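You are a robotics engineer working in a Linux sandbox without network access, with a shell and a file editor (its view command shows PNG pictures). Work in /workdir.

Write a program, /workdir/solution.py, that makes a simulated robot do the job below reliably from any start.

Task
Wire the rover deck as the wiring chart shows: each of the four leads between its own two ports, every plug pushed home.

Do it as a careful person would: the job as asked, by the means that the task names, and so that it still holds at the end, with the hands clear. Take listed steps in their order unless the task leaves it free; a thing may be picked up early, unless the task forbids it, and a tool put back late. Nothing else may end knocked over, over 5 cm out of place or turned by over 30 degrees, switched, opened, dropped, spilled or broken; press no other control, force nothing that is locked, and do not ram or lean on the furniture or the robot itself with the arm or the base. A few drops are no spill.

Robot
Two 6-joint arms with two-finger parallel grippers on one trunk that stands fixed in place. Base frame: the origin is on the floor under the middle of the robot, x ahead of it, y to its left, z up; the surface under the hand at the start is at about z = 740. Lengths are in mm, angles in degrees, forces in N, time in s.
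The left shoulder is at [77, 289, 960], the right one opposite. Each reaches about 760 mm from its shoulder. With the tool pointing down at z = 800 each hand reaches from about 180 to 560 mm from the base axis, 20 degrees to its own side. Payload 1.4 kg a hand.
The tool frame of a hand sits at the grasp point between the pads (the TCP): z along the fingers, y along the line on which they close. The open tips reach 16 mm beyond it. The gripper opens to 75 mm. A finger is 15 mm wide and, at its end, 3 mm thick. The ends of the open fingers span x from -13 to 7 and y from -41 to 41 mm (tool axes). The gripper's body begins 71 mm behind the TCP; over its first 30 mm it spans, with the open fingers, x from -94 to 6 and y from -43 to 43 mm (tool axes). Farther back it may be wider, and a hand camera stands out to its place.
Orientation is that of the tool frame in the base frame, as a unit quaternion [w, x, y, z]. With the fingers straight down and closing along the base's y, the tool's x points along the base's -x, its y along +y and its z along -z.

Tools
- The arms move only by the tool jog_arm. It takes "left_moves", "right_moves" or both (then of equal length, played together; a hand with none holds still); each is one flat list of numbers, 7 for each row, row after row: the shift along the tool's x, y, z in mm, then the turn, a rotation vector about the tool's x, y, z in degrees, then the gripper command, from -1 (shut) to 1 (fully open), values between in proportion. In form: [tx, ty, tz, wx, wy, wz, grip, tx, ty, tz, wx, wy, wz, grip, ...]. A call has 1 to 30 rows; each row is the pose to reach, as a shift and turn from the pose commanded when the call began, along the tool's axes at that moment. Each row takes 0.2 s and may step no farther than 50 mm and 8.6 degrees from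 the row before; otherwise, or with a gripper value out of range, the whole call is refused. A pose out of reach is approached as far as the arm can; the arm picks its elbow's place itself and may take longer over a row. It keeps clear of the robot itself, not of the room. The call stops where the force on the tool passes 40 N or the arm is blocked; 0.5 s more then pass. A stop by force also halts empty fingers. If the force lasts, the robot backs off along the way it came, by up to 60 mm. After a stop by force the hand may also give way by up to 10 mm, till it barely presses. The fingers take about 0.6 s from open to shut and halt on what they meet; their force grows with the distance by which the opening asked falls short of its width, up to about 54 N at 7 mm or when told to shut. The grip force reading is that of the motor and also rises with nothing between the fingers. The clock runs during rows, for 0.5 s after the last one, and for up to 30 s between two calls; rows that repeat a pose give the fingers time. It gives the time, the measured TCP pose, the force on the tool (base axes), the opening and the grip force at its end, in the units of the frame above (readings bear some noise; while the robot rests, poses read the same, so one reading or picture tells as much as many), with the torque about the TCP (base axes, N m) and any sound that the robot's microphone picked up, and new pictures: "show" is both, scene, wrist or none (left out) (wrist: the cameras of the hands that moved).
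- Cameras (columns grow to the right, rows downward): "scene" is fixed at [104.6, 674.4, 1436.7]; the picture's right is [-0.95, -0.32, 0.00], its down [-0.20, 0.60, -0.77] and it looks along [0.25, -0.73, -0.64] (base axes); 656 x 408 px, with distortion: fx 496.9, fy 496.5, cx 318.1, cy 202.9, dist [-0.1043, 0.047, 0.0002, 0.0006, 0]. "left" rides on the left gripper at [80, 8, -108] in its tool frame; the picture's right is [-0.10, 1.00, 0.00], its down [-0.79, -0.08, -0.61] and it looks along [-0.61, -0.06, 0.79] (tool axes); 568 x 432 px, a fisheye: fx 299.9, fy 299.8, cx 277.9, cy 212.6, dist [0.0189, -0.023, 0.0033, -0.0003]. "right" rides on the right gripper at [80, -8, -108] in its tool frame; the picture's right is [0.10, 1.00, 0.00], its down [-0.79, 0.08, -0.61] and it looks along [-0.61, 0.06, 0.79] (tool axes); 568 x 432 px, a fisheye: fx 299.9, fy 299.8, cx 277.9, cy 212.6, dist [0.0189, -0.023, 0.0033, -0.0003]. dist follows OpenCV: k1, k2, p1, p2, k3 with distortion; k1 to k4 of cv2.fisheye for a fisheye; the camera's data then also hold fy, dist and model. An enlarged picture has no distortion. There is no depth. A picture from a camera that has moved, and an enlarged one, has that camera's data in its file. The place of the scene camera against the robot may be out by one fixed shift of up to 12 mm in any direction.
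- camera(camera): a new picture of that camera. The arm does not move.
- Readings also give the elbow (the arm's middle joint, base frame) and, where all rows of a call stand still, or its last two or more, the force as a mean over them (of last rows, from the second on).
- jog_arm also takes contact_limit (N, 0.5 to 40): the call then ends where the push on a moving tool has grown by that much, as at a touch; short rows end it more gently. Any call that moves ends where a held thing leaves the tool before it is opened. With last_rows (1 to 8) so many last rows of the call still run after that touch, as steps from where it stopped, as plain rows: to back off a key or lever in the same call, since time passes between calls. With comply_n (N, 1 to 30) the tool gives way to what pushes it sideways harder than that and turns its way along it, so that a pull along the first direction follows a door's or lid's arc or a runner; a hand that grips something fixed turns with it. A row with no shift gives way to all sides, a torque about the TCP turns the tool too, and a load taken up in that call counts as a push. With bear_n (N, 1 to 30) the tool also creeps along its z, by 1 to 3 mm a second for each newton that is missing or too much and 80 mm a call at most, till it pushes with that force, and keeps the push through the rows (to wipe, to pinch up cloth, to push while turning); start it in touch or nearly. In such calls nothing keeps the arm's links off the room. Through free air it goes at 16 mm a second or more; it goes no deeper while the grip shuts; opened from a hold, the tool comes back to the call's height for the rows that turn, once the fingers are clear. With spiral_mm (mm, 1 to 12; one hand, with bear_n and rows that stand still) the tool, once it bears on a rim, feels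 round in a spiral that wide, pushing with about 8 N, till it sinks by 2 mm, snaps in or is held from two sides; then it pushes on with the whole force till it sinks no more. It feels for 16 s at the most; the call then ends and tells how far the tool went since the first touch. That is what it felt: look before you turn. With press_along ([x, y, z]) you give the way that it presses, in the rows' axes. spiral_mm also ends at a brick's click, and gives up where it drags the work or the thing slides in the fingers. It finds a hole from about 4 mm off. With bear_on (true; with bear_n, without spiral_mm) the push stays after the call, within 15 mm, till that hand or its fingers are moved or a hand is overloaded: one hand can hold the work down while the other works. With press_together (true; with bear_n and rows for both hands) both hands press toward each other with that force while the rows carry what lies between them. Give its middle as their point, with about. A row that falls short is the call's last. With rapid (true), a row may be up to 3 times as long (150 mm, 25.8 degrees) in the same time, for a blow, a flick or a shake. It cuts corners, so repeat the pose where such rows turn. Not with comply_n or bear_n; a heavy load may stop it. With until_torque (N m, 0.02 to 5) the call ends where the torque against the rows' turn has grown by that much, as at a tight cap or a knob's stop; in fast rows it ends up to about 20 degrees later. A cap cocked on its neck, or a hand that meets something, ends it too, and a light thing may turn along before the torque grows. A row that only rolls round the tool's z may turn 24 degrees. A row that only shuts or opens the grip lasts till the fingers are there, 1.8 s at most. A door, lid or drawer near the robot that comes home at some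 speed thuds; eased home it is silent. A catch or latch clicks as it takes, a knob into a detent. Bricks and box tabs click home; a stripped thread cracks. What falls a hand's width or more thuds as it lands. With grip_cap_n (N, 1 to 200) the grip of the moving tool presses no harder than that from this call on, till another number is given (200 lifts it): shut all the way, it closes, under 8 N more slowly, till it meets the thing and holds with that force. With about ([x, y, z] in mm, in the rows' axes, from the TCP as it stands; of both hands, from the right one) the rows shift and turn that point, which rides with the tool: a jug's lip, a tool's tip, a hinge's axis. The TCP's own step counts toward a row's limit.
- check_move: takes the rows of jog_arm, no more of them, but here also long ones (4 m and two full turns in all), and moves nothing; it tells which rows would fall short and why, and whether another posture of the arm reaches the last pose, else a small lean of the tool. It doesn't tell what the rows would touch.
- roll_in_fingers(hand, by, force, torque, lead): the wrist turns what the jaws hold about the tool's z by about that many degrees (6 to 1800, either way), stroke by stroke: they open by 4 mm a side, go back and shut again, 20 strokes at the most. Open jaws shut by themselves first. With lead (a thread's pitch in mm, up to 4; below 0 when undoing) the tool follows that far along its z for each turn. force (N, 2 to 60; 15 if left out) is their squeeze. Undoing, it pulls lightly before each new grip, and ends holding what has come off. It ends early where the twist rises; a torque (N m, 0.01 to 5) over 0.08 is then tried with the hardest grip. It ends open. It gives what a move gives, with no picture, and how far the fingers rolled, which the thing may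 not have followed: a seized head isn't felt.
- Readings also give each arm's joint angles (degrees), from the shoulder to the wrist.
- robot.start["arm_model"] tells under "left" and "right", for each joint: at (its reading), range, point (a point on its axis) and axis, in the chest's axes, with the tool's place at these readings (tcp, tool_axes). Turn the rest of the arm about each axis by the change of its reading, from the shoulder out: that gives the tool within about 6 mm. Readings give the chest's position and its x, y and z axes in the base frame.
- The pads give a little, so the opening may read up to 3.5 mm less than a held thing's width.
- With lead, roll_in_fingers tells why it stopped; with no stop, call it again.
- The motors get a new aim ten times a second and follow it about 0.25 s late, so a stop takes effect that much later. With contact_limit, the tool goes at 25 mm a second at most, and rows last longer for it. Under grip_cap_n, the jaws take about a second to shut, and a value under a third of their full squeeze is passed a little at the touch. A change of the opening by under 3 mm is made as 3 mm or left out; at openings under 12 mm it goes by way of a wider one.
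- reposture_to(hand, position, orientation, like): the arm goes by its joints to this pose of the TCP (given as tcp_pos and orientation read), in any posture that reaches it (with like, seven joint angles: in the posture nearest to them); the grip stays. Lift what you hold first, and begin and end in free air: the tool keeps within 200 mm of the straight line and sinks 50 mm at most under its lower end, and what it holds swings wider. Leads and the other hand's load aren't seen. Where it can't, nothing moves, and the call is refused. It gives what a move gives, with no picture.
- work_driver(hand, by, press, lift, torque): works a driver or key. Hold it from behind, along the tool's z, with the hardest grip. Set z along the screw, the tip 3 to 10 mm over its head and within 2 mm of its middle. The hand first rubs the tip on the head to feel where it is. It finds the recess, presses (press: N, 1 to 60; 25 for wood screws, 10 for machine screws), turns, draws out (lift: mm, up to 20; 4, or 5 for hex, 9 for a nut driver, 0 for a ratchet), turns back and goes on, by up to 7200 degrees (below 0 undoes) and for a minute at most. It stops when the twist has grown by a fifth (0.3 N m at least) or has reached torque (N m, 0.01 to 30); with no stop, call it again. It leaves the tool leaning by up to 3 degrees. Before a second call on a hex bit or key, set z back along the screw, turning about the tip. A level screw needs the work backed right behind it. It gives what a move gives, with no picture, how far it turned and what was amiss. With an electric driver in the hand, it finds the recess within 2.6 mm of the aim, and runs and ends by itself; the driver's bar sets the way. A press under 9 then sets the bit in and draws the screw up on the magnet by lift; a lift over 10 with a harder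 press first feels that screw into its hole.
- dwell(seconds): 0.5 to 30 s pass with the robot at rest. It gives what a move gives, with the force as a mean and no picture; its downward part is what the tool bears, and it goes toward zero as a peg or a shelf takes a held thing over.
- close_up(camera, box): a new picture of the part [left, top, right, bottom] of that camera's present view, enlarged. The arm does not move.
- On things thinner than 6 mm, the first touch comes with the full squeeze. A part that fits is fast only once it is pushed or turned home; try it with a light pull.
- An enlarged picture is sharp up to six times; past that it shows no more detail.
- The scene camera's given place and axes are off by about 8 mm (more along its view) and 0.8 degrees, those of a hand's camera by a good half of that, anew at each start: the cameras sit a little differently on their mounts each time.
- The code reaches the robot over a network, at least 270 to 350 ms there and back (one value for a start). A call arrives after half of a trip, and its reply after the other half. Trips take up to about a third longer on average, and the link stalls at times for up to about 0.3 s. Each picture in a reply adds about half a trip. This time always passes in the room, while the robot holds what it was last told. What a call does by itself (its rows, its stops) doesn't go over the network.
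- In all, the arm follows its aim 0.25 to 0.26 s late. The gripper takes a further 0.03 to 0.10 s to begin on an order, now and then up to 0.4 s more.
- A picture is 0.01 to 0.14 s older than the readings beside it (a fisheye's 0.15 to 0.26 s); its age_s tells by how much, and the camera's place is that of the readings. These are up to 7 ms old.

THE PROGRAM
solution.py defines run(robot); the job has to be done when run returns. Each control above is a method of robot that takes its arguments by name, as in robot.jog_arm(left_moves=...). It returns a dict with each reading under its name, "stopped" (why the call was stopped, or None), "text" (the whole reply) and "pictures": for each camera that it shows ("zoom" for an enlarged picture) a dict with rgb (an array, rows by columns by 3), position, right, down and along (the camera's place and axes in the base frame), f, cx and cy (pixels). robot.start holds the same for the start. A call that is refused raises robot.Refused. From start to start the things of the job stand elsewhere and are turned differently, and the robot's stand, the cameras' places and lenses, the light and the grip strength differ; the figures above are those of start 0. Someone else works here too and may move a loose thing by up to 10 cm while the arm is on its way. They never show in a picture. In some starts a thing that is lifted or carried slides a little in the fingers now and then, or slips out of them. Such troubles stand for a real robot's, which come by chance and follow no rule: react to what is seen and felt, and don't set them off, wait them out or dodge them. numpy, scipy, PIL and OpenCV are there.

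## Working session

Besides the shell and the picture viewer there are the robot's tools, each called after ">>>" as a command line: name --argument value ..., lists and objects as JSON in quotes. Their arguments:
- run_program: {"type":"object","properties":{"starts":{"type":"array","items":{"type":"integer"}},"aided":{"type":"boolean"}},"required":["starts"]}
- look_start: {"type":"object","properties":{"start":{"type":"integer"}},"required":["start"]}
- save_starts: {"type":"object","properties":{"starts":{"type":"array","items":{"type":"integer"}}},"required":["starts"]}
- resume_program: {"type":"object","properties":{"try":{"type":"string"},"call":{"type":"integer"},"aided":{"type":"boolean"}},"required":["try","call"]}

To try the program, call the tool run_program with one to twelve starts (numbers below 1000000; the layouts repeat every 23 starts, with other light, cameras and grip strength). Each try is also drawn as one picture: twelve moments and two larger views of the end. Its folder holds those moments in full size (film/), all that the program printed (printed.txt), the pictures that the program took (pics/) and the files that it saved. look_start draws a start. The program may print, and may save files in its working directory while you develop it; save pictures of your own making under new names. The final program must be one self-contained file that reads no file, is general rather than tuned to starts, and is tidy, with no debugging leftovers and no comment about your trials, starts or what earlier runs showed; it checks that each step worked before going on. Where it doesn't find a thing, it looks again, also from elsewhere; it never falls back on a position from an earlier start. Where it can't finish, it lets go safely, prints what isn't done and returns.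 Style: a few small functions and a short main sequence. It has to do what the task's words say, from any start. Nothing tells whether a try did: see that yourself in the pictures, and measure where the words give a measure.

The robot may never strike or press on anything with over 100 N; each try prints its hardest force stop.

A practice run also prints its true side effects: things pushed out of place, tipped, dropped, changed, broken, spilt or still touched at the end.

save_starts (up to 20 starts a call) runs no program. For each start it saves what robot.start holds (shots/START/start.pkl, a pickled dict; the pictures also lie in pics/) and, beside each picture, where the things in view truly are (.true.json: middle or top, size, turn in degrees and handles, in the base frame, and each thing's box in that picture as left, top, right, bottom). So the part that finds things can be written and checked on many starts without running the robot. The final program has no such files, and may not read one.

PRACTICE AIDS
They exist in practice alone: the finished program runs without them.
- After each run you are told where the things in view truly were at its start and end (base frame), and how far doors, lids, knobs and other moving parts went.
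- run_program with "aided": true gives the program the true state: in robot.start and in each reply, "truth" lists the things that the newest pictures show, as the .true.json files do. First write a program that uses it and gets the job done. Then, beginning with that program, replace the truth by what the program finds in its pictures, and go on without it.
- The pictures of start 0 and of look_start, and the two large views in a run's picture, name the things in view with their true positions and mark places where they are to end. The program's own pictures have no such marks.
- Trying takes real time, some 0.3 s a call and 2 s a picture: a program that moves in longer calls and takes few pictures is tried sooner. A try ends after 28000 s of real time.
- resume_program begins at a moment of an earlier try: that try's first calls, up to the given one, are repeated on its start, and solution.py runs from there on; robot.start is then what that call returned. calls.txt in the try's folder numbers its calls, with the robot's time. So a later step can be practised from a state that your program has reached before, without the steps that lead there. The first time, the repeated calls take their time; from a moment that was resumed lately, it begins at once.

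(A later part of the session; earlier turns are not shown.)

```bash
cd /workdir && wc -l src/*.py && cat src/a_base.py src/b_deck.py
```

```text
  111 src/a_base.py
  130 src/b_deck.py
  186 src/c_arm.py
  137 src/d_setup.py
  148 src/e_plug.py
  199 src/f_plan.py
  246 src/g_work.py
   46 src/z_dev.py
 1203 total
"""Wires the rover deck: four leads, eight plugs.

All places are in the deck's frame (mm, degrees): x into the port face, y to the left along it,
z up from the table. Each arm learns its own errors against that frame by reading the port labels.
A plug's frame sits in the front of its body, x along the nose: pushed home, it is its port's frame.
"""
from functools import lru_cache
from itertools import islice, product

import cv2
import numpy as np
from numpy.linalg import inv, norm
from scipy.optimize import least_squares
from scipy.spatial.transform import Rotation


class Trouble(Exception):
    """A step did not work."""


# ---------------------------------------------------------------- poses and pictures

def pose(shift=(0, 0, 0), turn=(0, 0, 0)):
    T = np.eye(4)
    T[:3, :3] = cv2.Rodrigues(np.radians(np.array(turn, float)))[0]
    T[:3, 3] = shift
    return T


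def frame(origin, axes):
    T = pose(origin)
    T[:3, :3] = Rotation.from_matrix(np.transpose(axes)).as_matrix()
    return T


def parts(T):
    """Shift and rotation vector of a pose, as six numbers."""
    return np.r_[T[:3, 3], Rotation.from_matrix(T[:3, :3]).as_rotvec(degrees=True)]


def gap(A, B):
    """Shift and turn from pose A to pose B, in the outer axes."""
    return np.r_[B[:3, 3] - A[:3, 3], parts(B @ inv(A))[3:]]


def nudged(T, step):
    """Pose T shifted, and turned about its own origin, in the outer axes."""
    moved = pose(turn=step[3:]) @ T
    moved[:3, 3] = T[:3, 3] + step[:3]
    return moved


def apply(T, points):
    return np.asarray(points, float) @ T[:3, :3].T + T[:3, 3]


def hand_pose(place, heading, tilt):
    """Fingers pointing down, tilted forward by tilt toward the heading."""
    return pose(place, (0, 0, heading)) @ pose(turn=(0, 180 - tilt, 0))


class View:
    """A picture with its lens; camera is where it was taken from, as well as is known."""

    def __init__(self, picture):
        self.rgb = np.asarray(picture["rgb"], np.float32)
        self.camera = frame(picture["position"], [picture[k] for k in ("right", "down", "along")])
        self.f = np.array([picture["f"], picture.get("fy", picture["f"])])
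        self.centre = np.array([picture["cx"], picture["cy"]])
        self.fisheye = picture["dist"] if picture.get("model") == "fisheye" else None

    def project(self, points, camera=None):
        p = apply(inv(self.camera if camera is None else camera), points)
        if self.fisheye is None:
            return p[..., :2] / np.maximum(p[..., 2:], 1) * self.f + self.centre
        off = norm(p[..., :2], axis=-1, keepdims=True) + 1e-9
        angle = np.minimum(np.arctan2(off, p[..., 2:]), 1.5)
        bent = angle * np.polyval([*self.fisheye[::-1], 1], angle ** 2)
        return p[..., :2] / off * bent * self.f + self.centre

    def ray(self, pixel):
        """Direction of a close-up's pixel, in the camera's axes."""
        return np.r_[(pixel - self.centre) / self.f, 1]

    def shows(self, point, margin=10):
        pixel = self.project(point)
        return (pixel > margin).all() and (pixel < np.array(self.rgb.shape[1::-1]) - margin).all()

    def colours(self, points):
        """The colours seen toward a grid of points."""
        return self.sample(self.project(points))

    def sample(self, pixels):
        return cv2.remap(self.rgb, pixels.astype(np.float32), None, cv2.INTER_LINEAR, borderValue=(150,) * 3)


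def grid(origin, across, down, width, height):
    """Points of a flat picture, width by height, about its middle."""
    u, v = np.meshgrid(np.arange(width) - (width - 1) / 2, np.arange(height) - (height - 1) / 2)
    return np.asarray(origin) + u[..., None] * np.asarray(across) + v[..., None] * np.asarray(down)


def peak(scores):
    """Best score of a template match, and its offset from the middle."""
    _, best, _, (x, y) = cv2.minMaxLoc(scores)
    if not (0 < x < scores.shape[1] - 1 and 0 < y < scores.shape[0] - 1):
        return 0, np.zeros(2)
    fine = [(a - c) / (2 * (a - 2 * b + c) - 1e-9) for a, b, c in (scores[y, x - 1:x + 2], scores[y - 1:y + 2, x])]
    return best, np.array([x, y]) + fine - (np.array(scores.shape[::-1]) - 1) / 2


# ---------------------------------------------------------------- the deck

TABLE = 740
PORT_HEIGHT = 36
LABEL_HEIGHT = PORT_HEIGHT + 14.7
ROUND, USB, JACK, NET = (6.6, 0), (13.4, 5.8), (4.4, 0), (13, 9)
# name: (y, rim of the hole, size of the label's letters, light letters on dark)
PORTS = {
    "BATTERY: 12 V OUT": (262.5, ROUND, 4.54, False),
    "CAMERA: DATA": (175.1, USB, 5.9, False),
    "COMPUTER: 12 V IN": (100, ROUND, 5.72, False),
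    "COMPUTER: USB A": (60, USB, 5.72, False),
    "COMPUTER: USB B": (20, USB, 5.72, False),
    "COMPUTER: SERIAL": (-20, JACK, 5.5, False),
    "COMPUTER: NET A": (-60, NET, 5.88, False),
    "COMPUTER: NET B": (-100, NET, 5.88, False),
    "DRIVER: SERIAL": (-171.8, JACK, 5.5, True),
    "SCANNER: NET": (-259.4, NET, 5.9, True),
}
# letter: (width, its strokes as x y x y ...), capitals being 69 high
FONT = {
    " ": (28, ""),
    "1": (56, "12 52 29 65 30 69 30 5|11 5 48 5"),
    "2": (56, "11 52 16 61 28 64 40 61 44 50 39 39 14 17 10 5 47 5"),
    "A": (72, "8 -2 36 70 64 -2|18 23 54 23"),
    "B": (72, "42 36 53 41 56 50 54 59 44 64 14 64 14 5 44 5 56 10 60 20 56 31 42 36 14 36"),
    "D": (72, "14 64 38 64 53 57 61 43 61 26 53 12 38 5 14 5 14 64"),
    "E": (67, "56 64 14 64 14 5 58 5|14 35 53 35"),
    "I": (28, "14 0 14 69"),
    "L": (61, "14 69 14 5 53 5"),
    "N": (72, "13 0 13 69 59 0 59 69"),
    "O": (78, "39 64 55 59 65 46 65 23 55 9 39 4 23 9 12 23 12 46 23 59 39 64"),
    "R": (72, "14 0 14 64 44 64 55 58 59 48 55 37 44 32 14 32|43 32 63 -2"),
    "S": (67, "53 54 48 62 33 65 18 61 13 50 19 40 48 31 56 20 50 8 33 4 16 8 10 17"),
    "T": (61, "6 64 55 64|30 64 30 0"),
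    "U": (72, "13 69 13 24 18 11 28 5 44 5 54 11 59 24 59 69"),
    "V": (67, "7 71 33 0 59 71"),
}
KERNING = {"AT": -7, "TA": -7, " A": -4}


def port_pose(port):
    return pose((0, PORTS[port][0], PORT_HEIGHT))


@lru_cache(None)
def lettering(text, height):
    """The text drawn height pixels high, and the offsets of its letters from its middle."""
    edges = np.cumsum([0] + [FONT[c][0] + KERNING.get(text[i:i + 2], 0) for i, c in enumerate(text)])
    edges = edges - edges[-1] / 2
    ink = np.zeros((600, 2400), np.uint8)
    for letter, x in zip(text, edges):
        for stroke in filter(None, FONT[letter][1].split("|")):
            line = np.array(stroke.split(), float).reshape(-1, 2)
            cv2.polylines(ink[161:440], [np.int32((line + [x, -34.5]) * [4, -4] + [1200, 139])], False, 255, 52)
    scale = height / 276
    width, rows = 2 * int(edges[-1] * 4 * scale + height / 4) + 1, 2 * int(0.75 * height) + 1
    ink = cv2.GaussianBlur(ink.astype(np.float32), (0, 0), 0.6 / scale)
    shrink = np.array([[scale, 0, width // 2 - 1200 * scale], [0, scale, rows // 2 - 300 * scale]])
    middles = [(a + b) * 2 * scale for c, a, b in zip(text, edges, edges[1:]) if c != " "]
    return cv2.warpAffine(ink, shrink, (width, rows)), middles


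@lru_cache(None)
def face_marks(fine):
    """(point, template, sign) of each label, or if fine of each letter and each rim (sign 0)."""
    marks, scale = [], 6 if fine else 2.5
    for name, (y, (wide, high), size, light) in PORTS.items():
        label, middles = lettering(name.split(": ")[1], size * scale)
        point, sign = np.array([0, y + 0.2, LABEL_HEIGHT]), 1 if light else -1
        if not fine:
            marks.append((point, label, sign))
            continue
        middle = (np.array(label.shape[::-1]) - 1) / 2
        for x in middles:
            letter = cv2.getRectSubPix(label, (31, len(label)), (middle[0] + x, middle[1]))
            marks.append((point - [0, x / scale, 0], letter, sign))
        u, v = np.abs(grid((0, 0), (1, 0), (0, 1), int((wide + 3) * scale), int(((high or wide) + 3) * scale))).T / scale
        off = np.maximum(u - wide / 2, v - high / 2) if high else np.hypot(u, v) - wide / 2
        marks.append((np.array([0, y, PORT_HEIGHT]), np.exp(-off.T ** 2 / 0.32).astype(np.float32), 0))
    return scale, marks


def match_marks(view, fine, reach):
    """Points of the port face found within reach of where they are expected, and their pixels."""
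    scale, marks = face_marks(fine)
    points, pixels = [], []
    for point, template, sign in marks:
        if not view.shows(point):
            continue
        rows, width = np.array(template.shape) + 2 * int(reach * scale)
        grey = view.colours(grid(point, (0, -1 / scale, 0), (0, 0, -1 / scale), width, rows)).mean(2)
        grey = sign * grey if sign else np.hypot(cv2.Sobel(grey, -1, 1, 0), cv2.Sobel(grey, -1, 0, 1))
        score, offset = peak(cv2.matchTemplate(grey, template, cv2.TM_CCOEFF_NORMED))
        if score > (0.78 if fine and sign else 0.6):
            points.append(point)
            pixels.append(view.project(point - np.r_[0, offset / scale]))
    return np.array(points), np.array(pixels)


def fit_camera(view, points, pixels, slack, noise):
    """Moves view.camera, by about slack, till the points fall on their pixels. Gives the inliers."""
    pivot = pose(points.mean(0))

    def moved(x):
        return pivot @ pose(x[:3], x[3:]) @ inv(pivot) @ view.camera

    def misses(x):
        return np.r_[(view.project(points, moved(x)) - pixels).ravel() / noise, x / slack]

    x = least_squares(misses, np.zeros(6), loss="soft_l1").x
    x = least_squares(misses, x, loss="cauchy", f_scale=2).x
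    view.camera = moved(x)
    return points[norm(view.project(points) - pixels, axis=1) < 3 * noise]


def register(view, doubt, least):
    """Corrects view.camera, thought right to doubt mm, by the port labels, if it finds at least that many marks."""
    before, found = view.camera, []
    slack = np.array([1, 1, 1, 0.2, 0.2, 0.2]) * doubt
    rough = [(False, doubt + 3, 2), (False, 8, 1)] if doubt > 6 else [(False, doubt, 1), (True, 4, 1)]
    for fine, reach, noise in rough + [(True, 2, 0.4), (True, 1, 0.3)]:
        points, pixels = match_marks(view, fine, reach)
        found = fit_camera(view, points, pixels, slack, noise) if len(points) else []
    log('reg', len(found)) if doubt < 10 else 0  # DEV
    if len(found) < least:
        view.camera = before
    return len(found) >= least
```

```bash
cd /workdir && cat src/c_arm.py src/d_setup.py
```

```text
# ---------------------------------------------------------------- the arms

JOINTS = [0, 1, 3, 4, 5, 6]
FINGERTIPS = pose((6, 0, 16))                             # the point between their rear corners, from the TCP
FINGER_SPAN = 77                                          # between the middles of the open tips
STIFFNESS = np.radians([80, 80, 80, 10, 10, 10])          # N m per degree that a joint trails its aim
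FRICTION = np.array([0.25, 0.6, 0.5, 0.45, 0.35, 0.4])     # degrees that it trails when running free
RUN_UP = np.array([0.7, 0.6, 0.6, 0.9, 0.8, 0.8])
# How far the arm's errors may go: base shift, joint offsets, sag of three joints, hand shift and turn.
ERROR_SIZES = np.r_[60, 60, 10, 15, [2] * 5, [1] * 3, [1] * 3, [0.4] * 3]


class Arm:
    """One arm. Its poses are those of the fingertips, in the deck's frame."""

    stops = 0       # a stop of either arm makes the robot forget the commanded pose of both

    def __init__(self, robot, side):
        self.robot, self.side, self.outward = robot, side, 1 if side == "left" else -1
        model, chest = robot.start["arm_model"][side], np.array(robot.start["chest position"])
        self.zero, self.limits = np.array(model["at"])[JOINTS], np.array(model["range"])[JOINTS].T
        self.pivots, self.axes = np.array(model["point"])[JOINTS] + chest, np.array(model["axis"])[JOINTS]
        self.home = frame(model["tcp"] + chest, model["tool_axes"])
        self.lens = View(robot.start["pictures"][side])
        self.mount = inv(self.home) @ self.lens.camera
        self.eye = inv(FINGERTIPS) @ self.mount
        self.base, self.errors, self.sightings = pose((0, 0, -TABLE)), np.zeros(len(ERROR_SIZES)), []
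        self.q = self.aim = self.zero
        self.rest = self.angles(hand_pose((270, 340 * self.outward, 190), 0, 0))
        self.opening, self.anchored, self.heard = 75, None, ""
        self.read(robot.start)

    def chain(self, q):
        """The TCP in the robot's frame, and each joint's effect on it per degree."""
        T, pivots, axes = np.eye(4), [], []
        for pivot, axis, angle in zip(self.pivots, self.axes, q - self.zero):
            pivots.append(apply(T, pivot))
            axes.append(T[:3, :3] @ axis)
            turn = pose(turn=axis * angle)
            turn[:3, 3] = pivot - turn[:3, :3] @ pivot
            T = T @ turn
        T = T @ self.home
        return T, np.hstack([np.radians(np.cross(axes, T[:3, 3] - pivots)), axes]).T

    def unchain(self, tcp, q):
        """The joint angles near q for a TCP, or None."""
        weight = np.array([1, 1, 1, 3, 3, 3])
        for _ in range(40):
            T, effect = self.chain(q)
            miss, effect = gap(T, tcp) * weight, effect * weight[:, None]
            if norm(miss) < 0.02:
                return q
            step = np.linalg.solve(effect.T @ effect + 0.02 * np.eye(6), effect.T @ miss)
            q = np.clip(q + step * min(1, 20 / np.abs(step).max()), *self.limits)
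        return None

    def flaws(self, q, errors):
        """What the errors add before the joints, to them, and after them."""
        sag = np.r_[0, errors[9:12] * self.chain(q)[1][2, 1:4] / 5, 0, 0]
        return pose(errors[:3]) @ self.base, errors[3:9] + sag, FINGERTIPS @ pose(errors[12:15], errors[15:])

    def place(self, q, errors=None):
        before, offsets, after = self.flaws(q, self.errors if errors is None else errors)
        return before @ self.chain(q + offsets)[0] @ after

    def angles(self, T, near=None):
        """The joint readings at which the hand truly stands at T, or None."""
        q = self.q if near is None else near
        for _ in range(2):
            before, offsets, after = self.flaws(q, self.errors)
            q = self.unchain(inv(before) @ T @ inv(after), q + offsets)
            if q is None:
                return None
            q = q - offsets
        return q

    @property
    def hand(self):
        return self.place(self.q)

    def learn(self, view):
        """Refits the arm's errors with one more registered view, which counts the most."""
        self.sightings.append((view.q, view.camera @ inv(self.eye)))

        def misses(errors):
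            off = [gap(self.place(q, errors), seen) / [0.7, 1, 0.6, 0.15, 0.3, 0.2] for q, seen in self.sightings]
            return np.r_[np.ravel(off), 2 * off[-1], errors / ERROR_SIZES]

        self.errors = least_squares(misses, self.errors, x_scale=ERROR_SIZES, max_nfev=6).x

    def read(self, reply):
        tcp = pose(reply[self.side + "_tcp_pos"])
        tcp[:3, :3] = Rotation.from_quat(np.roll(reply[self.side + "_orientation"], -1)).as_matrix()
        rough = np.array(reply[self.side + "_joint angles"])[JOINTS]
        exact = self.unchain(tcp, rough)
        self.q = rough if exact is None else exact
        self.width = reply[self.side + "_grip_width"]
        self.force = np.array(reply[self.side + "_contact_force"])

    def play(self, aims, **options):
        """Sends joint aims, one a row."""
        for first in range(0, len(aims), 30):
            origin, rows = inv(self.chain(self.aim)[0]), []
            for self.aim in aims[first:first + 30]:
                rows += [*parts(origin @ self.chain(self.aim)[0]), self.opening / 37.5 - 1]
            reply = self.robot.jog_arm(**{self.side + "_moves": [float(x) for x in rows]}, **options)
            self.read(reply)
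            self.heard = reply["text"].partition("heard:")[2].partition("\n")[0]
            if reply["stopped"]:
                self.aim, Arm.stops = self.q, Arm.stops + 1
                raise Trouble(f"the {self.side} arm was stopped: {reply['stopped']}")

    def anchor(self):
        """In free air: makes the robot's commanded pose the aim again, as rows count from it."""
        if self.anchored != Arm.stops:
            tcp = self.chain(self.aim)[0]
            turn = np.roll(Rotation.from_matrix(tcp[:3, :3]).as_quat(), 1)
            self.read(self.robot.reposture_to(hand=self.side, position=tcp[:3, 3].tolist(), orientation=turn.tolist(),
                                              like=np.insert(self.aim, 2, 0).tolist()))
            self.anchored = Arm.stops

    def glide(self, goals, pace=35, **options):
        """Runs the aim through joint angles, pace mm a row at most."""
        aims, last = [], self.aim
        for goal in goals:
            step = gap(self.chain(last)[0], self.chain(goal)[0])
            rows = int(max(norm(step[:3]) / pace, np.abs(goal - last).max() / 5, norm(step[3:]) / 7)) + 1
            aims += list(np.linspace(last, goal, rows + 1)[1:])
            last = goal
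        self.play(aims, **options)

    def go(self, *goals, pace=35):
        """Moves the hand through poses, in straight lines where the joints allow."""
        path, T = [self.q], self.hand
        for goal in goals:
            end = self.reach(goal, path[-1])
            step = gap(T, goal)
            count = int(max(norm(step[:3]) / pace, np.abs(end - path[-1]).max() / 6)) + 1
            for share, q in zip(np.linspace(0, 1, count + 1)[1:], np.linspace(path[-1], end, count + 1)[1:]):
                between = self.place(q)
                between[:3, 3] = T[:3, 3] + share * step[:3]
                straight = self.angles(between, q)
                path.append(q if straight is None else straight)
            T = goal
        self.glide([q + FRICTION * np.clip((q - last) / 0.2, -1, 1) for last, q in zip(path, path[1:])], pace * 1.3)

    def approach(self, start, near, end, pace=8):
        """Moves through three close poses so that each joint ends on a known side of its friction."""
        start, near, end = (self.reach(T) for T in (start, near, end))
        way = np.where(end > start, 1, -1)
        start = near - way * np.maximum(way * (near - start), RUN_UP)
        self.glide([start - way * FRICTION, start - way * FRICTION, near + way * FRICTION, end + way * FRICTION], pace)

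    def pressing(self, q, point, force):
        """How far the aims must lie beyond q for a point of the hand to press with a force."""
        levers = [apply(self.place(q + step), point) - apply(self.place(q - step), point) for step in np.eye(6) / 2]
        return np.degrees(np.dot(levers, force)) / 1000 / STIFFNESS

    def reach(self, T, near=None):
        q = self.angles(T, near)
        if q is None:
            raise Trouble(f"the {self.side} arm can't reach that far")
        return q

    def grip(self, opening):
        self.opening = opening
        self.play([self.aim] * 2)

    def seen(self, picture):
        view = View(picture)
        q = self.unchain(view.camera @ inv(self.mount), self.q)
        view.q = self.q if q is None else q
        view.camera = self.place(view.q) @ self.eye
        return view

    def look(self):
        return self.seen(self.robot.camera(camera=self.side)["pictures"][self.side])

    def zoom(self, point, half):
        """A close-up of half pixels to each side of a point."""
        size = np.array(self.lens.rgb.shape[1::-1])
        middle = np.clip(self.lens.project(point, self.hand @ self.eye), half, size - half)
        box = [int(x) for x in (*(middle - half), *(middle + half))]
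        return self.seen(self.robot.close_up(camera=self.side, box=box)["pictures"]["zoom"])


# ---------------------------------------------------------------- getting the bearings

HUES = {"red": 0, "yellow": 47, "green": 138, "blue": 220}


def coloured(rgb, colour, least=0.4):
    """Where a picture has a lead's colour, with at least that saturation."""
    hue, saturation, value = cv2.split(cv2.cvtColor(rgb, cv2.COLOR_RGB2HSV))
    near = np.abs((hue - HUES[colour] + 180) % 360 - 180) < {"green": 30, "blue": 20}.get(colour, 16)
    return near & (saturation > (0.4 + 0.45 * least if colour == "yellow" else least)) & (saturation * value > 12)


def thick_blobs(mask, width):
    """Pixel lists (x, y) of the parts of a mask that are at least width pixels thick, largest first."""
    disc = cv2.getStructuringElement(cv2.MORPH_ELLIPSE, (width, width))
    count, labels = cv2.connectedComponents(cv2.morphologyEx(mask.astype(np.uint8), cv2.MORPH_OPEN, disc))
    return sorted((np.argwhere(labels == i)[:, ::-1] for i in range(1, count)), key=len, reverse=True)


def rough_deck(view, robot_frame):
    """The deck's pose before the robot, from the battery, driver and scanner, or None."""
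    points = grid((540, 0, 35), (0, -2, 0), (-2, 0, 0), 500, 130)
    rgb, seen, known = view.colours(apply(robot_frame, points)), [], []
    for colour, y in (("yellow", 262), ("red", -172), ("blue", -259)):
        for blob in thick_blobs(coloured(rgb, colour), 15)[:1]:
            spots = points[blob[:, 1], blob[:, 0]]
            front = spots[spots[:, 0] < spots[:, 0].min() + 50]
            seen.append(complex(front[:, 0].min() + 20, front[:, 1].mean()))
            known.append(complex(0, y))
    if len(seen) < 2:
        return None
    seen, known = np.array(seen), np.array(known)
    turn = np.angle(np.vdot(known - known.mean(), seen - seen.mean())) if np.ptp(known.imag) > 200 else 0
    origin = seen.mean() - known.mean() * np.exp(1j * turn)
    return pose((origin.real, origin.imag, 0), (0, 0, np.degrees(turn)))


def first_fix(view):
    """Registers a view whose distance from the deck is little known."""
    guess, tried = view.camera, []
    for scale in (1, 0.94, 1.06, 0.88, 1.13, 0.82, 1.2):
        view.camera = nudged(guess, np.r_[(scale - 1) * (guess[:3, 3] - [0, 0, LABEL_HEIGHT]), 0, 0, 0])
        tried.append((len(match_marks(view, False, 45)[0]), view.camera))
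    for _, view.camera in sorted(tried, key=lambda t: -t[0])[:3]:
        if register(view, 42, 14):
            return True
    return False


def fingertips(view, eye):
    """The point between the open fingertips in the camera's axes, or None."""
    tips = inv(eye)
    across = tips[:3, 1]
    down = np.cross(across, tips[:3, 3])
    down *= np.sign(down @ tips[:3, 2]) / norm(down)
    view.camera, rays = np.eye(4), []
    for side in (1, -1):
        points = grid(tips[:3, 3] + side * FINGER_SPAN / 2 * across, across / 10, down / 10, 260, 260)
        rgb = cv2.GaussianBlur(view.colours(points), (0, 0), 1.2)
        value = rgb.max(2)
        dark = (value < np.percentile(value, [3, 70]).mean()) & (np.ptp(rgb, axis=2) < 30)
        blobs = [blob for blob in thick_blobs(dark, 9) if blob[:, 1].min() == 0]
        if not blobs:
            return None
        end = blobs[0][blobs[0][:, 1] > blobs[0][:, 1].max() - 8]
        if end[:, 1].max() > 250 or np.ptp(end[:, 0]) > 45:
            return None
        rays.append(points[end[:, 1].max(), round(end[:, 0].mean())])
    ranges, miss = np.linalg.lstsq(np.transpose([rays[0], -rays[1]]), across * FINGER_SPAN, rcond=None)[:2]
    return ranges @ rays / 2 if miss[0] < 4 else None


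def raised(T, height):
    return pose((0, 0, height)) @ T


def travel(arm, goal, height):
    """Goes to the goal with the fingertips at least that high on the way."""
    arm.anchor()
    ends = [raised(T, max(0, height - T[2, 3])) for T in (arm.hand, goal)]
    arm.go(*[end for end, T in zip(ends, (arm.hand, goal)) if T[2, 3] < height - 5], goal)


def park(arm):
    """Lifts the hand and takes it out to its own side."""
    if np.abs(arm.q - arm.rest).max() > 3:
        travel(arm, arm.place(arm.rest), 110)


def find_fingers(arm):
    """Measures where the camera sits against the fingertips, with the bare table behind them."""
    brightest, last = 0, None
    arm.anchor()
    for x, y in ((280, 150), (300, 110), (270, 70), (290, 190), (310, 50), (260, 120)):
        arm.go(hand_pose((x, y * arm.outward, 130), 0, 0))
        view = arm.zoom(arm.hand[:3, 3], 112)
        view.rgb = brightest = np.maximum(view.rgb, brightest)
        tips = fingertips(view, arm.eye)
        if tips is not None and last is not None and norm(tips - last) < 0.7:
            arm.eye = pose(-apply(arm.eye, tips)) @ arm.eye
            return
        last = tips
    raise Trouble(f"the {arm.side} camera doesn't show the fingertips")


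def find_deck(arm):
    """Finds the deck and from then on takes its frame as the arm's."""
    robot_frame = arm.base
    for x, y, z in ((330, 60, 170), (300, 0, 150), (350, 130, 190), (280, 80, 210)):
        arm.go(arm.base @ inv(robot_frame) @ hand_pose((x, y * arm.outward, z), 0, 22))
        deck = rough_deck(arm.look(), arm.base @ inv(robot_frame))
        if deck is None:
            continue
        arm.base = inv(deck) @ robot_frame
        arm.go(hand_pose((-140, 20 * arm.outward, 125), 0, 28))
        view = arm.zoom((0, 0, LABEL_HEIGHT), 100)
        if first_fix(view):
            arm.learn(view)
            return
    raise Trouble(f"the {arm.side} camera doesn't show the deck")


def get_bearings(arm):
    """Learns the arm's errors from views of the labels in several postures."""
    find_fingers(arm)
    find_deck(arm)
    for x, y, z, heading, tilt in ((-70, 20, 90, 0, 35), (-80, 70, 85, -45, 25), (-110, 110, 110, 35, 20),
                                   (-60, 210, 80, 0, 35)):
        goal = hand_pose((x, y * arm.outward, z), heading * arm.outward, tilt)
        if arm.angles(goal) is not None:
            arm.go(goal)
            view = arm.zoom((0, goal[1, 3] - x * np.tan(np.radians(heading * arm.outward)) / 2, LABEL_HEIGHT), 120)
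            if register(view, 14, 14):
                arm.learn(view)
    park(arm)
```

```bash
cd /workdir && cat src/e_plug.py
```

```text
# ---------------------------------------------------------------- seeing the plugs

# colour: (width and height of the body, length of the nose)
PLUGS = {"red": (13, 13, 9), "blue": (17, 12, 9), "green": (12, 12, 14), "yellow": (16, 14, 13)}
FLAT_NOSED = ("blue", "yellow")
BODY = 28
MIDDLE = np.array([-BODY / 2, 0, 0])


@lru_cache(None)
def plug_shape(colour):
    """Corners of a plug's body and of its strain relief."""
    core = np.array(PLUGS[colour][:2]) / 2 - 2.8
    turns = np.radians([quarter + step for quarter in range(0, 360, 90) for step in (0.01, 30, 60, 89.99)])
    ring = np.c_[np.cos(turns), np.sin(turns)]

    def section(x, radius, core=0):
        return np.c_[np.full(len(ring), x), np.sign(ring) * core + ring * radius]

    body = [section(x, radius, core) for x, radius in ((0, 1.25), (-1.5, 2.75), (1.5 - BODY, 2.75), (-BODY, 1.25))]
    return np.vstack(body), np.vstack([section(-BODY, 4.2), section(-BODY - 9, 3)])


def outline(view, plug, shape):
    """Points of a plug, in its frame, that make its outline in a view, with their outward normals."""
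    pixels = [view.project(apply(plug, part)).astype(np.float32) for part in shape]
    hulls = [cv2.convexHull(part, returnPoints=False).ravel() for part in pixels]
    points, normals = [], []
    for part, flat, hull, other in zip(shape, pixels, hulls, (pixels[1][hulls[1]], pixels[0][hulls[0]])):
        spacing = cv2.arcLength(pixels[0][hulls[0]], True) / 130
        for a, b in zip(hull, np.roll(hull, -1)):
            edge = flat[b] - flat[a]
            count = int(norm(edge) / spacing + 0.5)
            for share in (np.arange(count) + 0.5) / max(count, 1):
                point = part[a] + share * (part[b] - part[a])
                free = cv2.pointPolygonTest(other, tuple(map(float, flat[a] + share * edge)), True) < -spacing / 2
                if free and (point[0] > part[-1, 0] or part is shape[0] or abs(point[1]) > 2.7):
                    points.append(point)
                    normals.append(np.array([edge[1], -edge[0]]) / norm(edge))
    return np.array(points), np.array(normals)


def colour_edges(view, colour, pixels, normals, reach):
    """How far along each normal the colour ends, or nan."""
    steps = np.arange(-reach - 5, reach + 5.1, 0.5)
    along = normals[:, ::-1] * [1, -1]
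    lines = pixels[:, None] + steps[:, None] * normals[:, None]
    rgb = np.mean([view.sample(lines + side * along[:, None]) for side in (-1.5, -0.5, 0.5, 1.5)], axis=0)
    inside = cv2.blur(coloured(rgb, colour, 0.25).astype(np.float32), (6, 1))
    ends = np.pad(inside[:, :-6] - inside[:, 6:], ((0, 0), (3, 3)))
    tint = cv2.cvtColor(np.float32([[[HUES[colour], 1, 1]]]), cv2.COLOR_HSV2RGB).ravel()
    fall = -np.gradient(cv2.GaussianBlur(rgb @ (tint - tint.mean()), (9, 1), 1.6), axis=1)
    offsets = np.full(len(pixels), np.nan)
    for i, end in enumerate((ends - 0.2 * np.abs(steps) / reach).argmax(1)):
        if ends[i, end] > 0.7 and 6 < end < len(steps) - 7:
            weights = np.maximum(fall[i, end - 6:end + 7] - 0.4 * fall[i, end - 6:end + 7].max(), 1e-9)
            offsets[i] = weights @ steps[end - 6:end + 7] / weights.sum()
    return offsets


def fit_plug(view, colour, guess, slack, reaches=(3, 2, 1.2, 0.8, 0.5, 0.4), pivot=MIDDLE):
    """A plug's pose by its outline, within about slack of the guess, and the share of the outline that fits."""
    per_mm = view.f[0] / norm(apply(guess, MIDDLE) - view.camera[:3, 3])

    def moved(x):
        return guess @ pose(pivot) @ pose(x[:3], x[3:]) @ inv(pose(pivot))

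    def misses(x):
        return ((view.project(apply(moved(x), points)) - edges) * normals).sum(1) / per_mm

    x = np.zeros(6)
    for reach in reaches:
        points, normals = outline(view, moved(x), plug_shape(colour))
        pixels = view.project(apply(moved(x), points))
        edges = pixels + colour_edges(view, colour, pixels, normals, round(reach * per_mm) + 1)[:, None] * normals
        effect = np.nan_to_num([misses(x + step) - misses(x) for step in np.eye(6) / 20]) * 20
        for _ in range(4):
            off = np.nan_to_num(misses(x))
            weighted = effect / ((0.3 * reach) ** 2 + off ** 2) / 4
            x -= np.linalg.solve(weighted @ effect.T + np.diag(slack ** -2.0), weighted @ off + x / slack ** 2)
    return moved(x), np.mean(np.abs(misses(x)) < 0.25)


def match_plug(view, colour, guesses, reach):
    """(score, pose) of the guesses, each shifted across the line of sight to where the colour fits it best."""
    middle = apply(guesses[0], MIDDLE)
    eye = view.camera[:3, 3]
    along = (middle - eye) / norm(middle - eye)
    across = np.cross(view.camera[:3, 1], along)
    axes = np.array([across, np.cross(along, across)]) / norm(across)
    size = 2 * (int(reach) + 30) + 1
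    mask = coloured(view.colours(grid(middle, *(axes / 2), 2 * size, 2 * size)), colour, 0.3).astype(np.float32)
    found = []
    for guess in guesses:
        shadow = np.zeros((122, 122), np.uint8)
        for part in plug_shape(colour):
            rays = apply(guess, part) - eye
            flat = (rays * norm(middle - eye) / (rays @ along)[:, None]) @ axes.T
            cv2.fillConvexPoly(shadow, cv2.convexHull(np.int32(flat * 2 + 61)), 1)
        border = cv2.dilate(shadow, np.ones((13, 13))) - shadow
        template = np.float32(shadow / shadow.sum() - border / border.sum())
        _, score, _, spot = cv2.minMaxLoc(cv2.matchTemplate(mask, template, cv2.TM_CCORR))
        found.append((score, nudged(guess, np.r_[(np.array(spot) / 2 - int(reach)) @ axes, 0, 0, 0])))
    return sorted(found, key=lambda f: -f[0])


def heading_of(T):
    return np.degrees(np.arctan2(T[1, 0], T[0, 0]))


def lying(colour, middle, heading, roll=0):
    """The pose of a plug that lies on the table."""
    return pose((*middle[:2], PLUGS[colour][1] / 2), (0, 0, heading)) @ pose(-MIDDLE, (roll, 0, 0))


def sight_plug(view, colour, guesses, reach):
    """The pose of a loose plug within reach of the guesses, or None."""
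    fits = []
    for _, guess in match_plug(view, colour, guesses, reach)[:3]:
        fits.append(fit_plug(view, colour, guess, np.array([4, 4, 3, 2, 2, 10])))
        if fits[-1][1] > 0.85:
            break
    if max(share for _, share in fits) < 0.85:
        start = max(fits, key=lambda fit: fit[1])[0]
        for roll in (0, 30, -30, 90) if colour in FLAT_NOSED else (0, 30, -30):
            plug, share = fit_plug(view, colour, start @ pose(turn=(roll, 0, 0)), np.array([4, 4, 6, 15, 10, 10]))
            fits.append((plug, share - 0.08))
    plug, share = max(fits, key=lambda fit: fit[1])
    return plug if share > 0.5 else None


def sight_again(view, colour, plug, reach):
    plug = sight_plug(view, colour, [plug @ pose(MIDDLE, (0, 0, turn)) @ pose(-MIDDLE) for turn in (0, -15, 15)], reach)
    if plug is None:
        raise Trouble(f"the {colour} plug is not where it was")
    return plug


def level(plug):
    """The plug's pose without its roll."""
    pitch = -np.degrees(np.arcsin(plug[2, 0]))
    return pose(plug[:3, 3], (0, 0, heading_of(plug))) @ pose(turn=(0, pitch if abs(pitch) > 4 else 0, 0))


def on_its_side(colour, plug):
    return colour in FLAT_NOSED and abs(plug[2, 1]) > 0.7
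```

```bash
cd /workdir && cat src/f_plan.py
```

```text
# ---------------------------------------------------------------- finding plugs and choosing a grip

# The wiring chart. colour: (left port, right port)
LEADS = {
    "red": ("BATTERY: 12 V OUT", "COMPUTER: 12 V IN"),
    "blue": ("CAMERA: DATA", "COMPUTER: USB B"),
    "green": ("COMPUTER: SERIAL", "DRIVER: SERIAL"),
    "yellow": ("COMPUTER: NET A", "SCANNER: NET"),
}
COLOURS = {port: colour for colour, ports in LEADS.items() for port in ports}
TABLETOP = grid((-175, 0, 6), (0, -1, 0), (-1, 0, 0), 860, 370)
# Where a hand looks at the table from: (x, outward y, outward heading)
LOOKOUTS = ((-150, 230, 0), (-150, 20, -50), (-200, 320, -40), (-110, 120, 30), (-220, 60, 0))
# What stands on the deck: (front, middle y, half width, top)
BLOCKS = [(-6, 0, 320, 14), (0, 0, 305, 62), (0, 175, 42, 82), (0, -259, 45, 82), (30, 0, 120, 75)]


def take_turn(arms, arm):
    """Gets the other arm out of this one's way."""
    park(arms[arm is arms[0]])
    return arm


def nearest_first(arms, y):
    return sorted(arms, key=lambda arm: -arm.outward * (y - arm.base[1, 3]))


def in_reach(arm, hand, above=60):
    """Whether the arm reaches a pose, and the way to it from above, with room to spare in its joints."""
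    q = arm.angles(hand, arm.rest)
    if q is None or np.any((q < arm.limits[0] + 4) | (q > arm.limits[1] - 4)) or q[2] > 158:
        return False
    return arm.angles(raised(hand, above), q) is not None


def seen_on(view, colour, port, point):
    """Whether a point is seen in line with the plug in a port."""
    corners = np.vstack(plug_shape(colour)) * [1.1, 1.3, 1.3]
    hull = cv2.convexHull(view.project(apply(port_pose(port), corners)).astype(np.float32))
    return cv2.pointPolygonTest(hull, tuple(map(float, view.project(point))), False) >= 0


def add_plugs(arm, view, colour, plugs, wired):
    """Adds the loose plugs of a colour that a view shows."""
    for blob in thick_blobs(coloured(view.colours(TABLETOP), colour), 9)[:6]:
        spot, known = TABLETOP[blob[:, 1], blob[:, 0]].mean(0), [apply(plug, MIDDLE) for plug in plugs]
        if (len(plugs) == len(free_ports(colour, wired)) or not 60 < len(blob) < 2500 or spot[0] > -3
                or any(norm(spot - other) < 16 for other in known)
                or any(seen_on(view, colour, port, spot) for port in LEADS[colour] if port in wired)):
            continue
        close = arm.zoom(spot, 30)
        plug = sight_plug(close, colour, [lying(colour, spot, heading) for heading in range(0, 360, 15)], 12)
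        if plug is None: log('candidate', colour, spot, len(blob))  # DEV
        if plug is not None:
            sight = apply(plug, MIDDLE) - close.camera[:3, 3]
            plug[:3, 3] += sight * (PLUGS[colour][1] / 2 - apply(plug, MIDDLE)[2]) / sight[2]
            if all(norm(apply(plug, MIDDLE) - other) > 11 for other in known):
                plugs.append(plug)


def free_ports(colour, wired):
    return [port for port in LEADS[colour] if port not in wired]


def find_plugs(arms, colours, wired):
    """The loose plugs of these colours, and the points of the table that leads cover."""
    plugs, clutter = {colour: [] for colour in colours}, []
    order = nearest_first(arms, np.mean([PORTS[port][0] for colour in colours for port in LEADS[colour]]))
    for lookouts, arm in product((LOOKOUTS[:2], LOOKOUTS[2:]), order):
        for x, y, heading in lookouts:
            hand = hand_pose((x, y * arm.outward, 170), heading * arm.outward, 0)
            if not in_reach(arm, hand, 0):
                continue
            travel(take_turn(arms, arm), hand, 110)
            view = arm.look()
            clutter += [TABLETOP[coloured(view.colours(TABLETOP), colour)][::5] for colour in PLUGS]
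            for colour in colours:
                add_plugs(arm, view, colour, plugs[colour], wired)
            if all(len(plugs[colour]) == len(free_ports(colour, wired)) for colour in colours):
                return plugs, np.vstack(clutter)
    return plugs, np.vstack(clutter)


def jobs(plugs, wired):
    """(colour, plug, port), from the deck outward, with the port that keeps each lead uncrossed."""
    for colour, plug in sorted(((c, plug) for c in plugs for plug in plugs[c]), key=lambda p: -p[1][0, 3]):
        on_right = any(apply(inv(plug), apply(other, MIDDLE))[1] > 1 for other in plugs[colour])
        yield colour, plug, free_ports(colour, wired)[-1 if on_right else 0]


def look_down(arms, colour, plug):
    """Looks at a plug from straight above. Gives its pose, and the points round it that other things cover."""
    middle = apply(plug, MIDDLE)
    for (tilt, behind), arm, heading in product(((-15, 0), (-5, 25), (5, 50)), nearest_first(arms, middle[1]), (0, -45, -90, 45)):
        hand = hand_pose((0, 0, 105), heading * arm.outward, tilt)
        hand[:2, 3] = middle[:2] - (hand @ arm.eye)[:2, 3] + hand[:2, 0] * behind
        if in_reach(arm, hand, 0):
            break
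    else:
        raise Trouble(f"no camera gets over the {colour} plug")
    arm.opening = 75
    travel(take_turn(arms, arm), hand, 100)
    view = arm.zoom(middle, 75)
    plug = sight_again(view, colour, plug, 20)
    around = grid((-20, 0, 0), (1, 0, 0), (0, 1, 0), 80, 50)
    rgb = view.colours(apply(level(plug), around))
    beside = np.abs(around[..., 1]) > 2.5 + np.where(around[..., 0] > -BODY - 3, PLUGS[colour][0] / 2, 4)
    covered = np.any([coloured(rgb, other) & (beside | (other != colour)) for other in PLUGS], axis=0)
    return plug, apply(level(plug), around[covered])


def is_clear(hand, opening, wired, margin):
    """Whether the fingers and the camera keep off the deck and off the plugs in it."""
    fingers = [(-front * (10 + 0.9 * up), side * (opening / 2 + thick * np.interp(up, (0, 28, 68), (3, 7.5, 24))), -up)
               for up in range(0, 88, 3) for front in (0, 0.5, 1) for side in (1, -1) for thick in (0, 1)]
    box = np.array(list(product((-1, -0.5, 0, 0.5, 1), repeat=3)))
    body, camera = box * [50, 43, 15] + [-50, 0, -102], box * [24, 31, 24] + [74, 0, -124]
    x, y, z = apply(hand, np.vstack([fingers, body, camera])).T
    hits = [(x > front - margin) & (np.abs(y - middle) < half + margin) & (z < top + margin) for front, middle, half, top in BLOCKS]
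    hits += [(x > -45 - margin) & (np.abs(y - PORTS[port][0]) < 9 + margin) & (np.abs(z - PORT_HEIGHT) < 7 + margin)
             for port in wired]
    return not np.any(hits)


def can_push(arm, colour, held, port, wired):
    hand = port_pose(port) @ inv(held)
    return is_clear(hand, PLUGS[colour][0], set(wired) - {port}, 0) and in_reach(arm, hand)


class Grip:
    """A way to take a plug, with the fingertips back mm behind its front. hand is in the plug's frame."""

    def __init__(self, arm, colour, tilt, back=21, spare=18, lean=0, backward=False):
        self.arm, self.colour, self.back, self.backward = arm, colour, back, backward
        self.on_body = back < BODY + 8
        self.opening = spare + (PLUGS[colour][0] if self.on_body else 5)
        low = 1 - PLUGS[colour][1] / 2 + (self.opening / 2 - 2) * abs(np.sin(np.radians(lean)))
        self.hand = pose((14 * backward - back, 0, low), (lean, 0, 0)) @ hand_pose((0, 0, 0), 180 * backward, tilt)

    def is_free(self, plug, wired):
        hand = plug @ self.hand
        return all(is_clear(raised(hand, z), self.opening, wired, 3) for z in (0, 15, 30)) and in_reach(self.arm, hand)

    def covers(self, plug, points):
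        """How many of the points lie between the open fingers."""
        x, y, _ = apply(inv(plug), points).T
        return np.sum((np.abs(x + self.back - 6) < 9) & (np.abs(y) < self.opening / 2 + 2))


def ways_in(arms, colour, port, wired):
    """(cost, grip) of the grips that can push a plug into this port, the best first."""
    ways = []
    for tilt, (far, arm) in product((33, 37, 29, 24), enumerate(nearest_first(arms, PORTS[port][0]))):
        if can_push(arm, colour, inv(Grip(arm, colour, tilt).hand), port, wired):
            ways += [(abs(tilt - 33) / 2 + far + (back - 21) + (18 - spare) / 2, Grip(arm, colour, tilt, back, spare))
                     for back in (21, 25) for spare in (18, 10)]
    return sorted(ways, key=lambda way: way[0])


def ways_over(arms, colour):
    """(cost, grip) of the grips that only move a plug."""
    return [(20 + abs(tilt - 20) / 10 + abs(back - 19) / 3 + abs(lean) / 2 + 8 * backward,
             Grip(arm, colour, tilt, back, 11, lean, backward))
            for arm, tilt, back, lean, backward in product(arms, (20, 33, 0), (19, 9, 30, 45), range(-30, 31, 10), (False, True))]


def free_spots(colour, plug, wired, clutter):
    """Poses for a plug on the table, those first that are near, clear of leads and within its own lead's reach."""
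    here, spots = apply(plug, MIDDLE), []
    anchors = [apply(port_pose(port), (-37, 0, 0)) for port in LEADS[colour] if port in wired]
    clutter = clutter[norm(clutter - here, axis=1) > 20]
    for x, y, heading in product(range(-205, -70, 25), range(-250, 251, 25), range(-75, 76, 25)):
        if 40 < norm([x, y] - here[:2]) < 260:
            spot = lying(colour, (x, y), heading)
            room = min(norm(clutter - apply(spot, (along, 0, 0)), axis=1).min(initial=99) for along in (5, -18))
            taut = max([norm(apply(spot, (-37, 0, 0)) - anchor) - 230 for anchor in anchors] + [0])
            turn = norm(gap(level(plug), spot)[3:])
            spots.append((norm([x, y] - here[:2]) + 15 * max(0, 25 - room) + 5 * taut + turn, spot))
    return [spot for _, spot in sorted(spots, key=lambda s: s[0])]


def choose_grip(arms, colour, plug, port, wired, clutter, cover):
    """(grip, None) to bring the plug to the port, (grip, spot) to lay it where that can be done, or None."""
    direct, sideways = ways_in(arms, colour, port, wired), on_its_side(colour, plug)
    options = [(*way, True) for way in direct if not sideways] + [(*way, False) for way in ways_over(arms, colour)]
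    spots = (spot for spot in free_spots(colour, plug, wired, clutter) if any(g.is_free(spot, wired) for _, g in direct[:3]))
    spots = lru_cache(None)(lambda found=spots: list(islice(found, 40)))
    for _, grip, is_direct in sorted(options, key=lambda option: option[0] + 1.5 * option[1].covers(level(plug), cover)):
        if not grip.is_free(level(plug), wired):
            continue
        if is_direct:
            return grip, None
        for spot, roll in product(spots(), (52, -52) if sideways else (0,)):
            spot = raised(spot, 5 * sideways) @ pose(turn=(roll, 0, 0))
            if grip.is_free(spot, wired):
                return grip, spot
    return None
```

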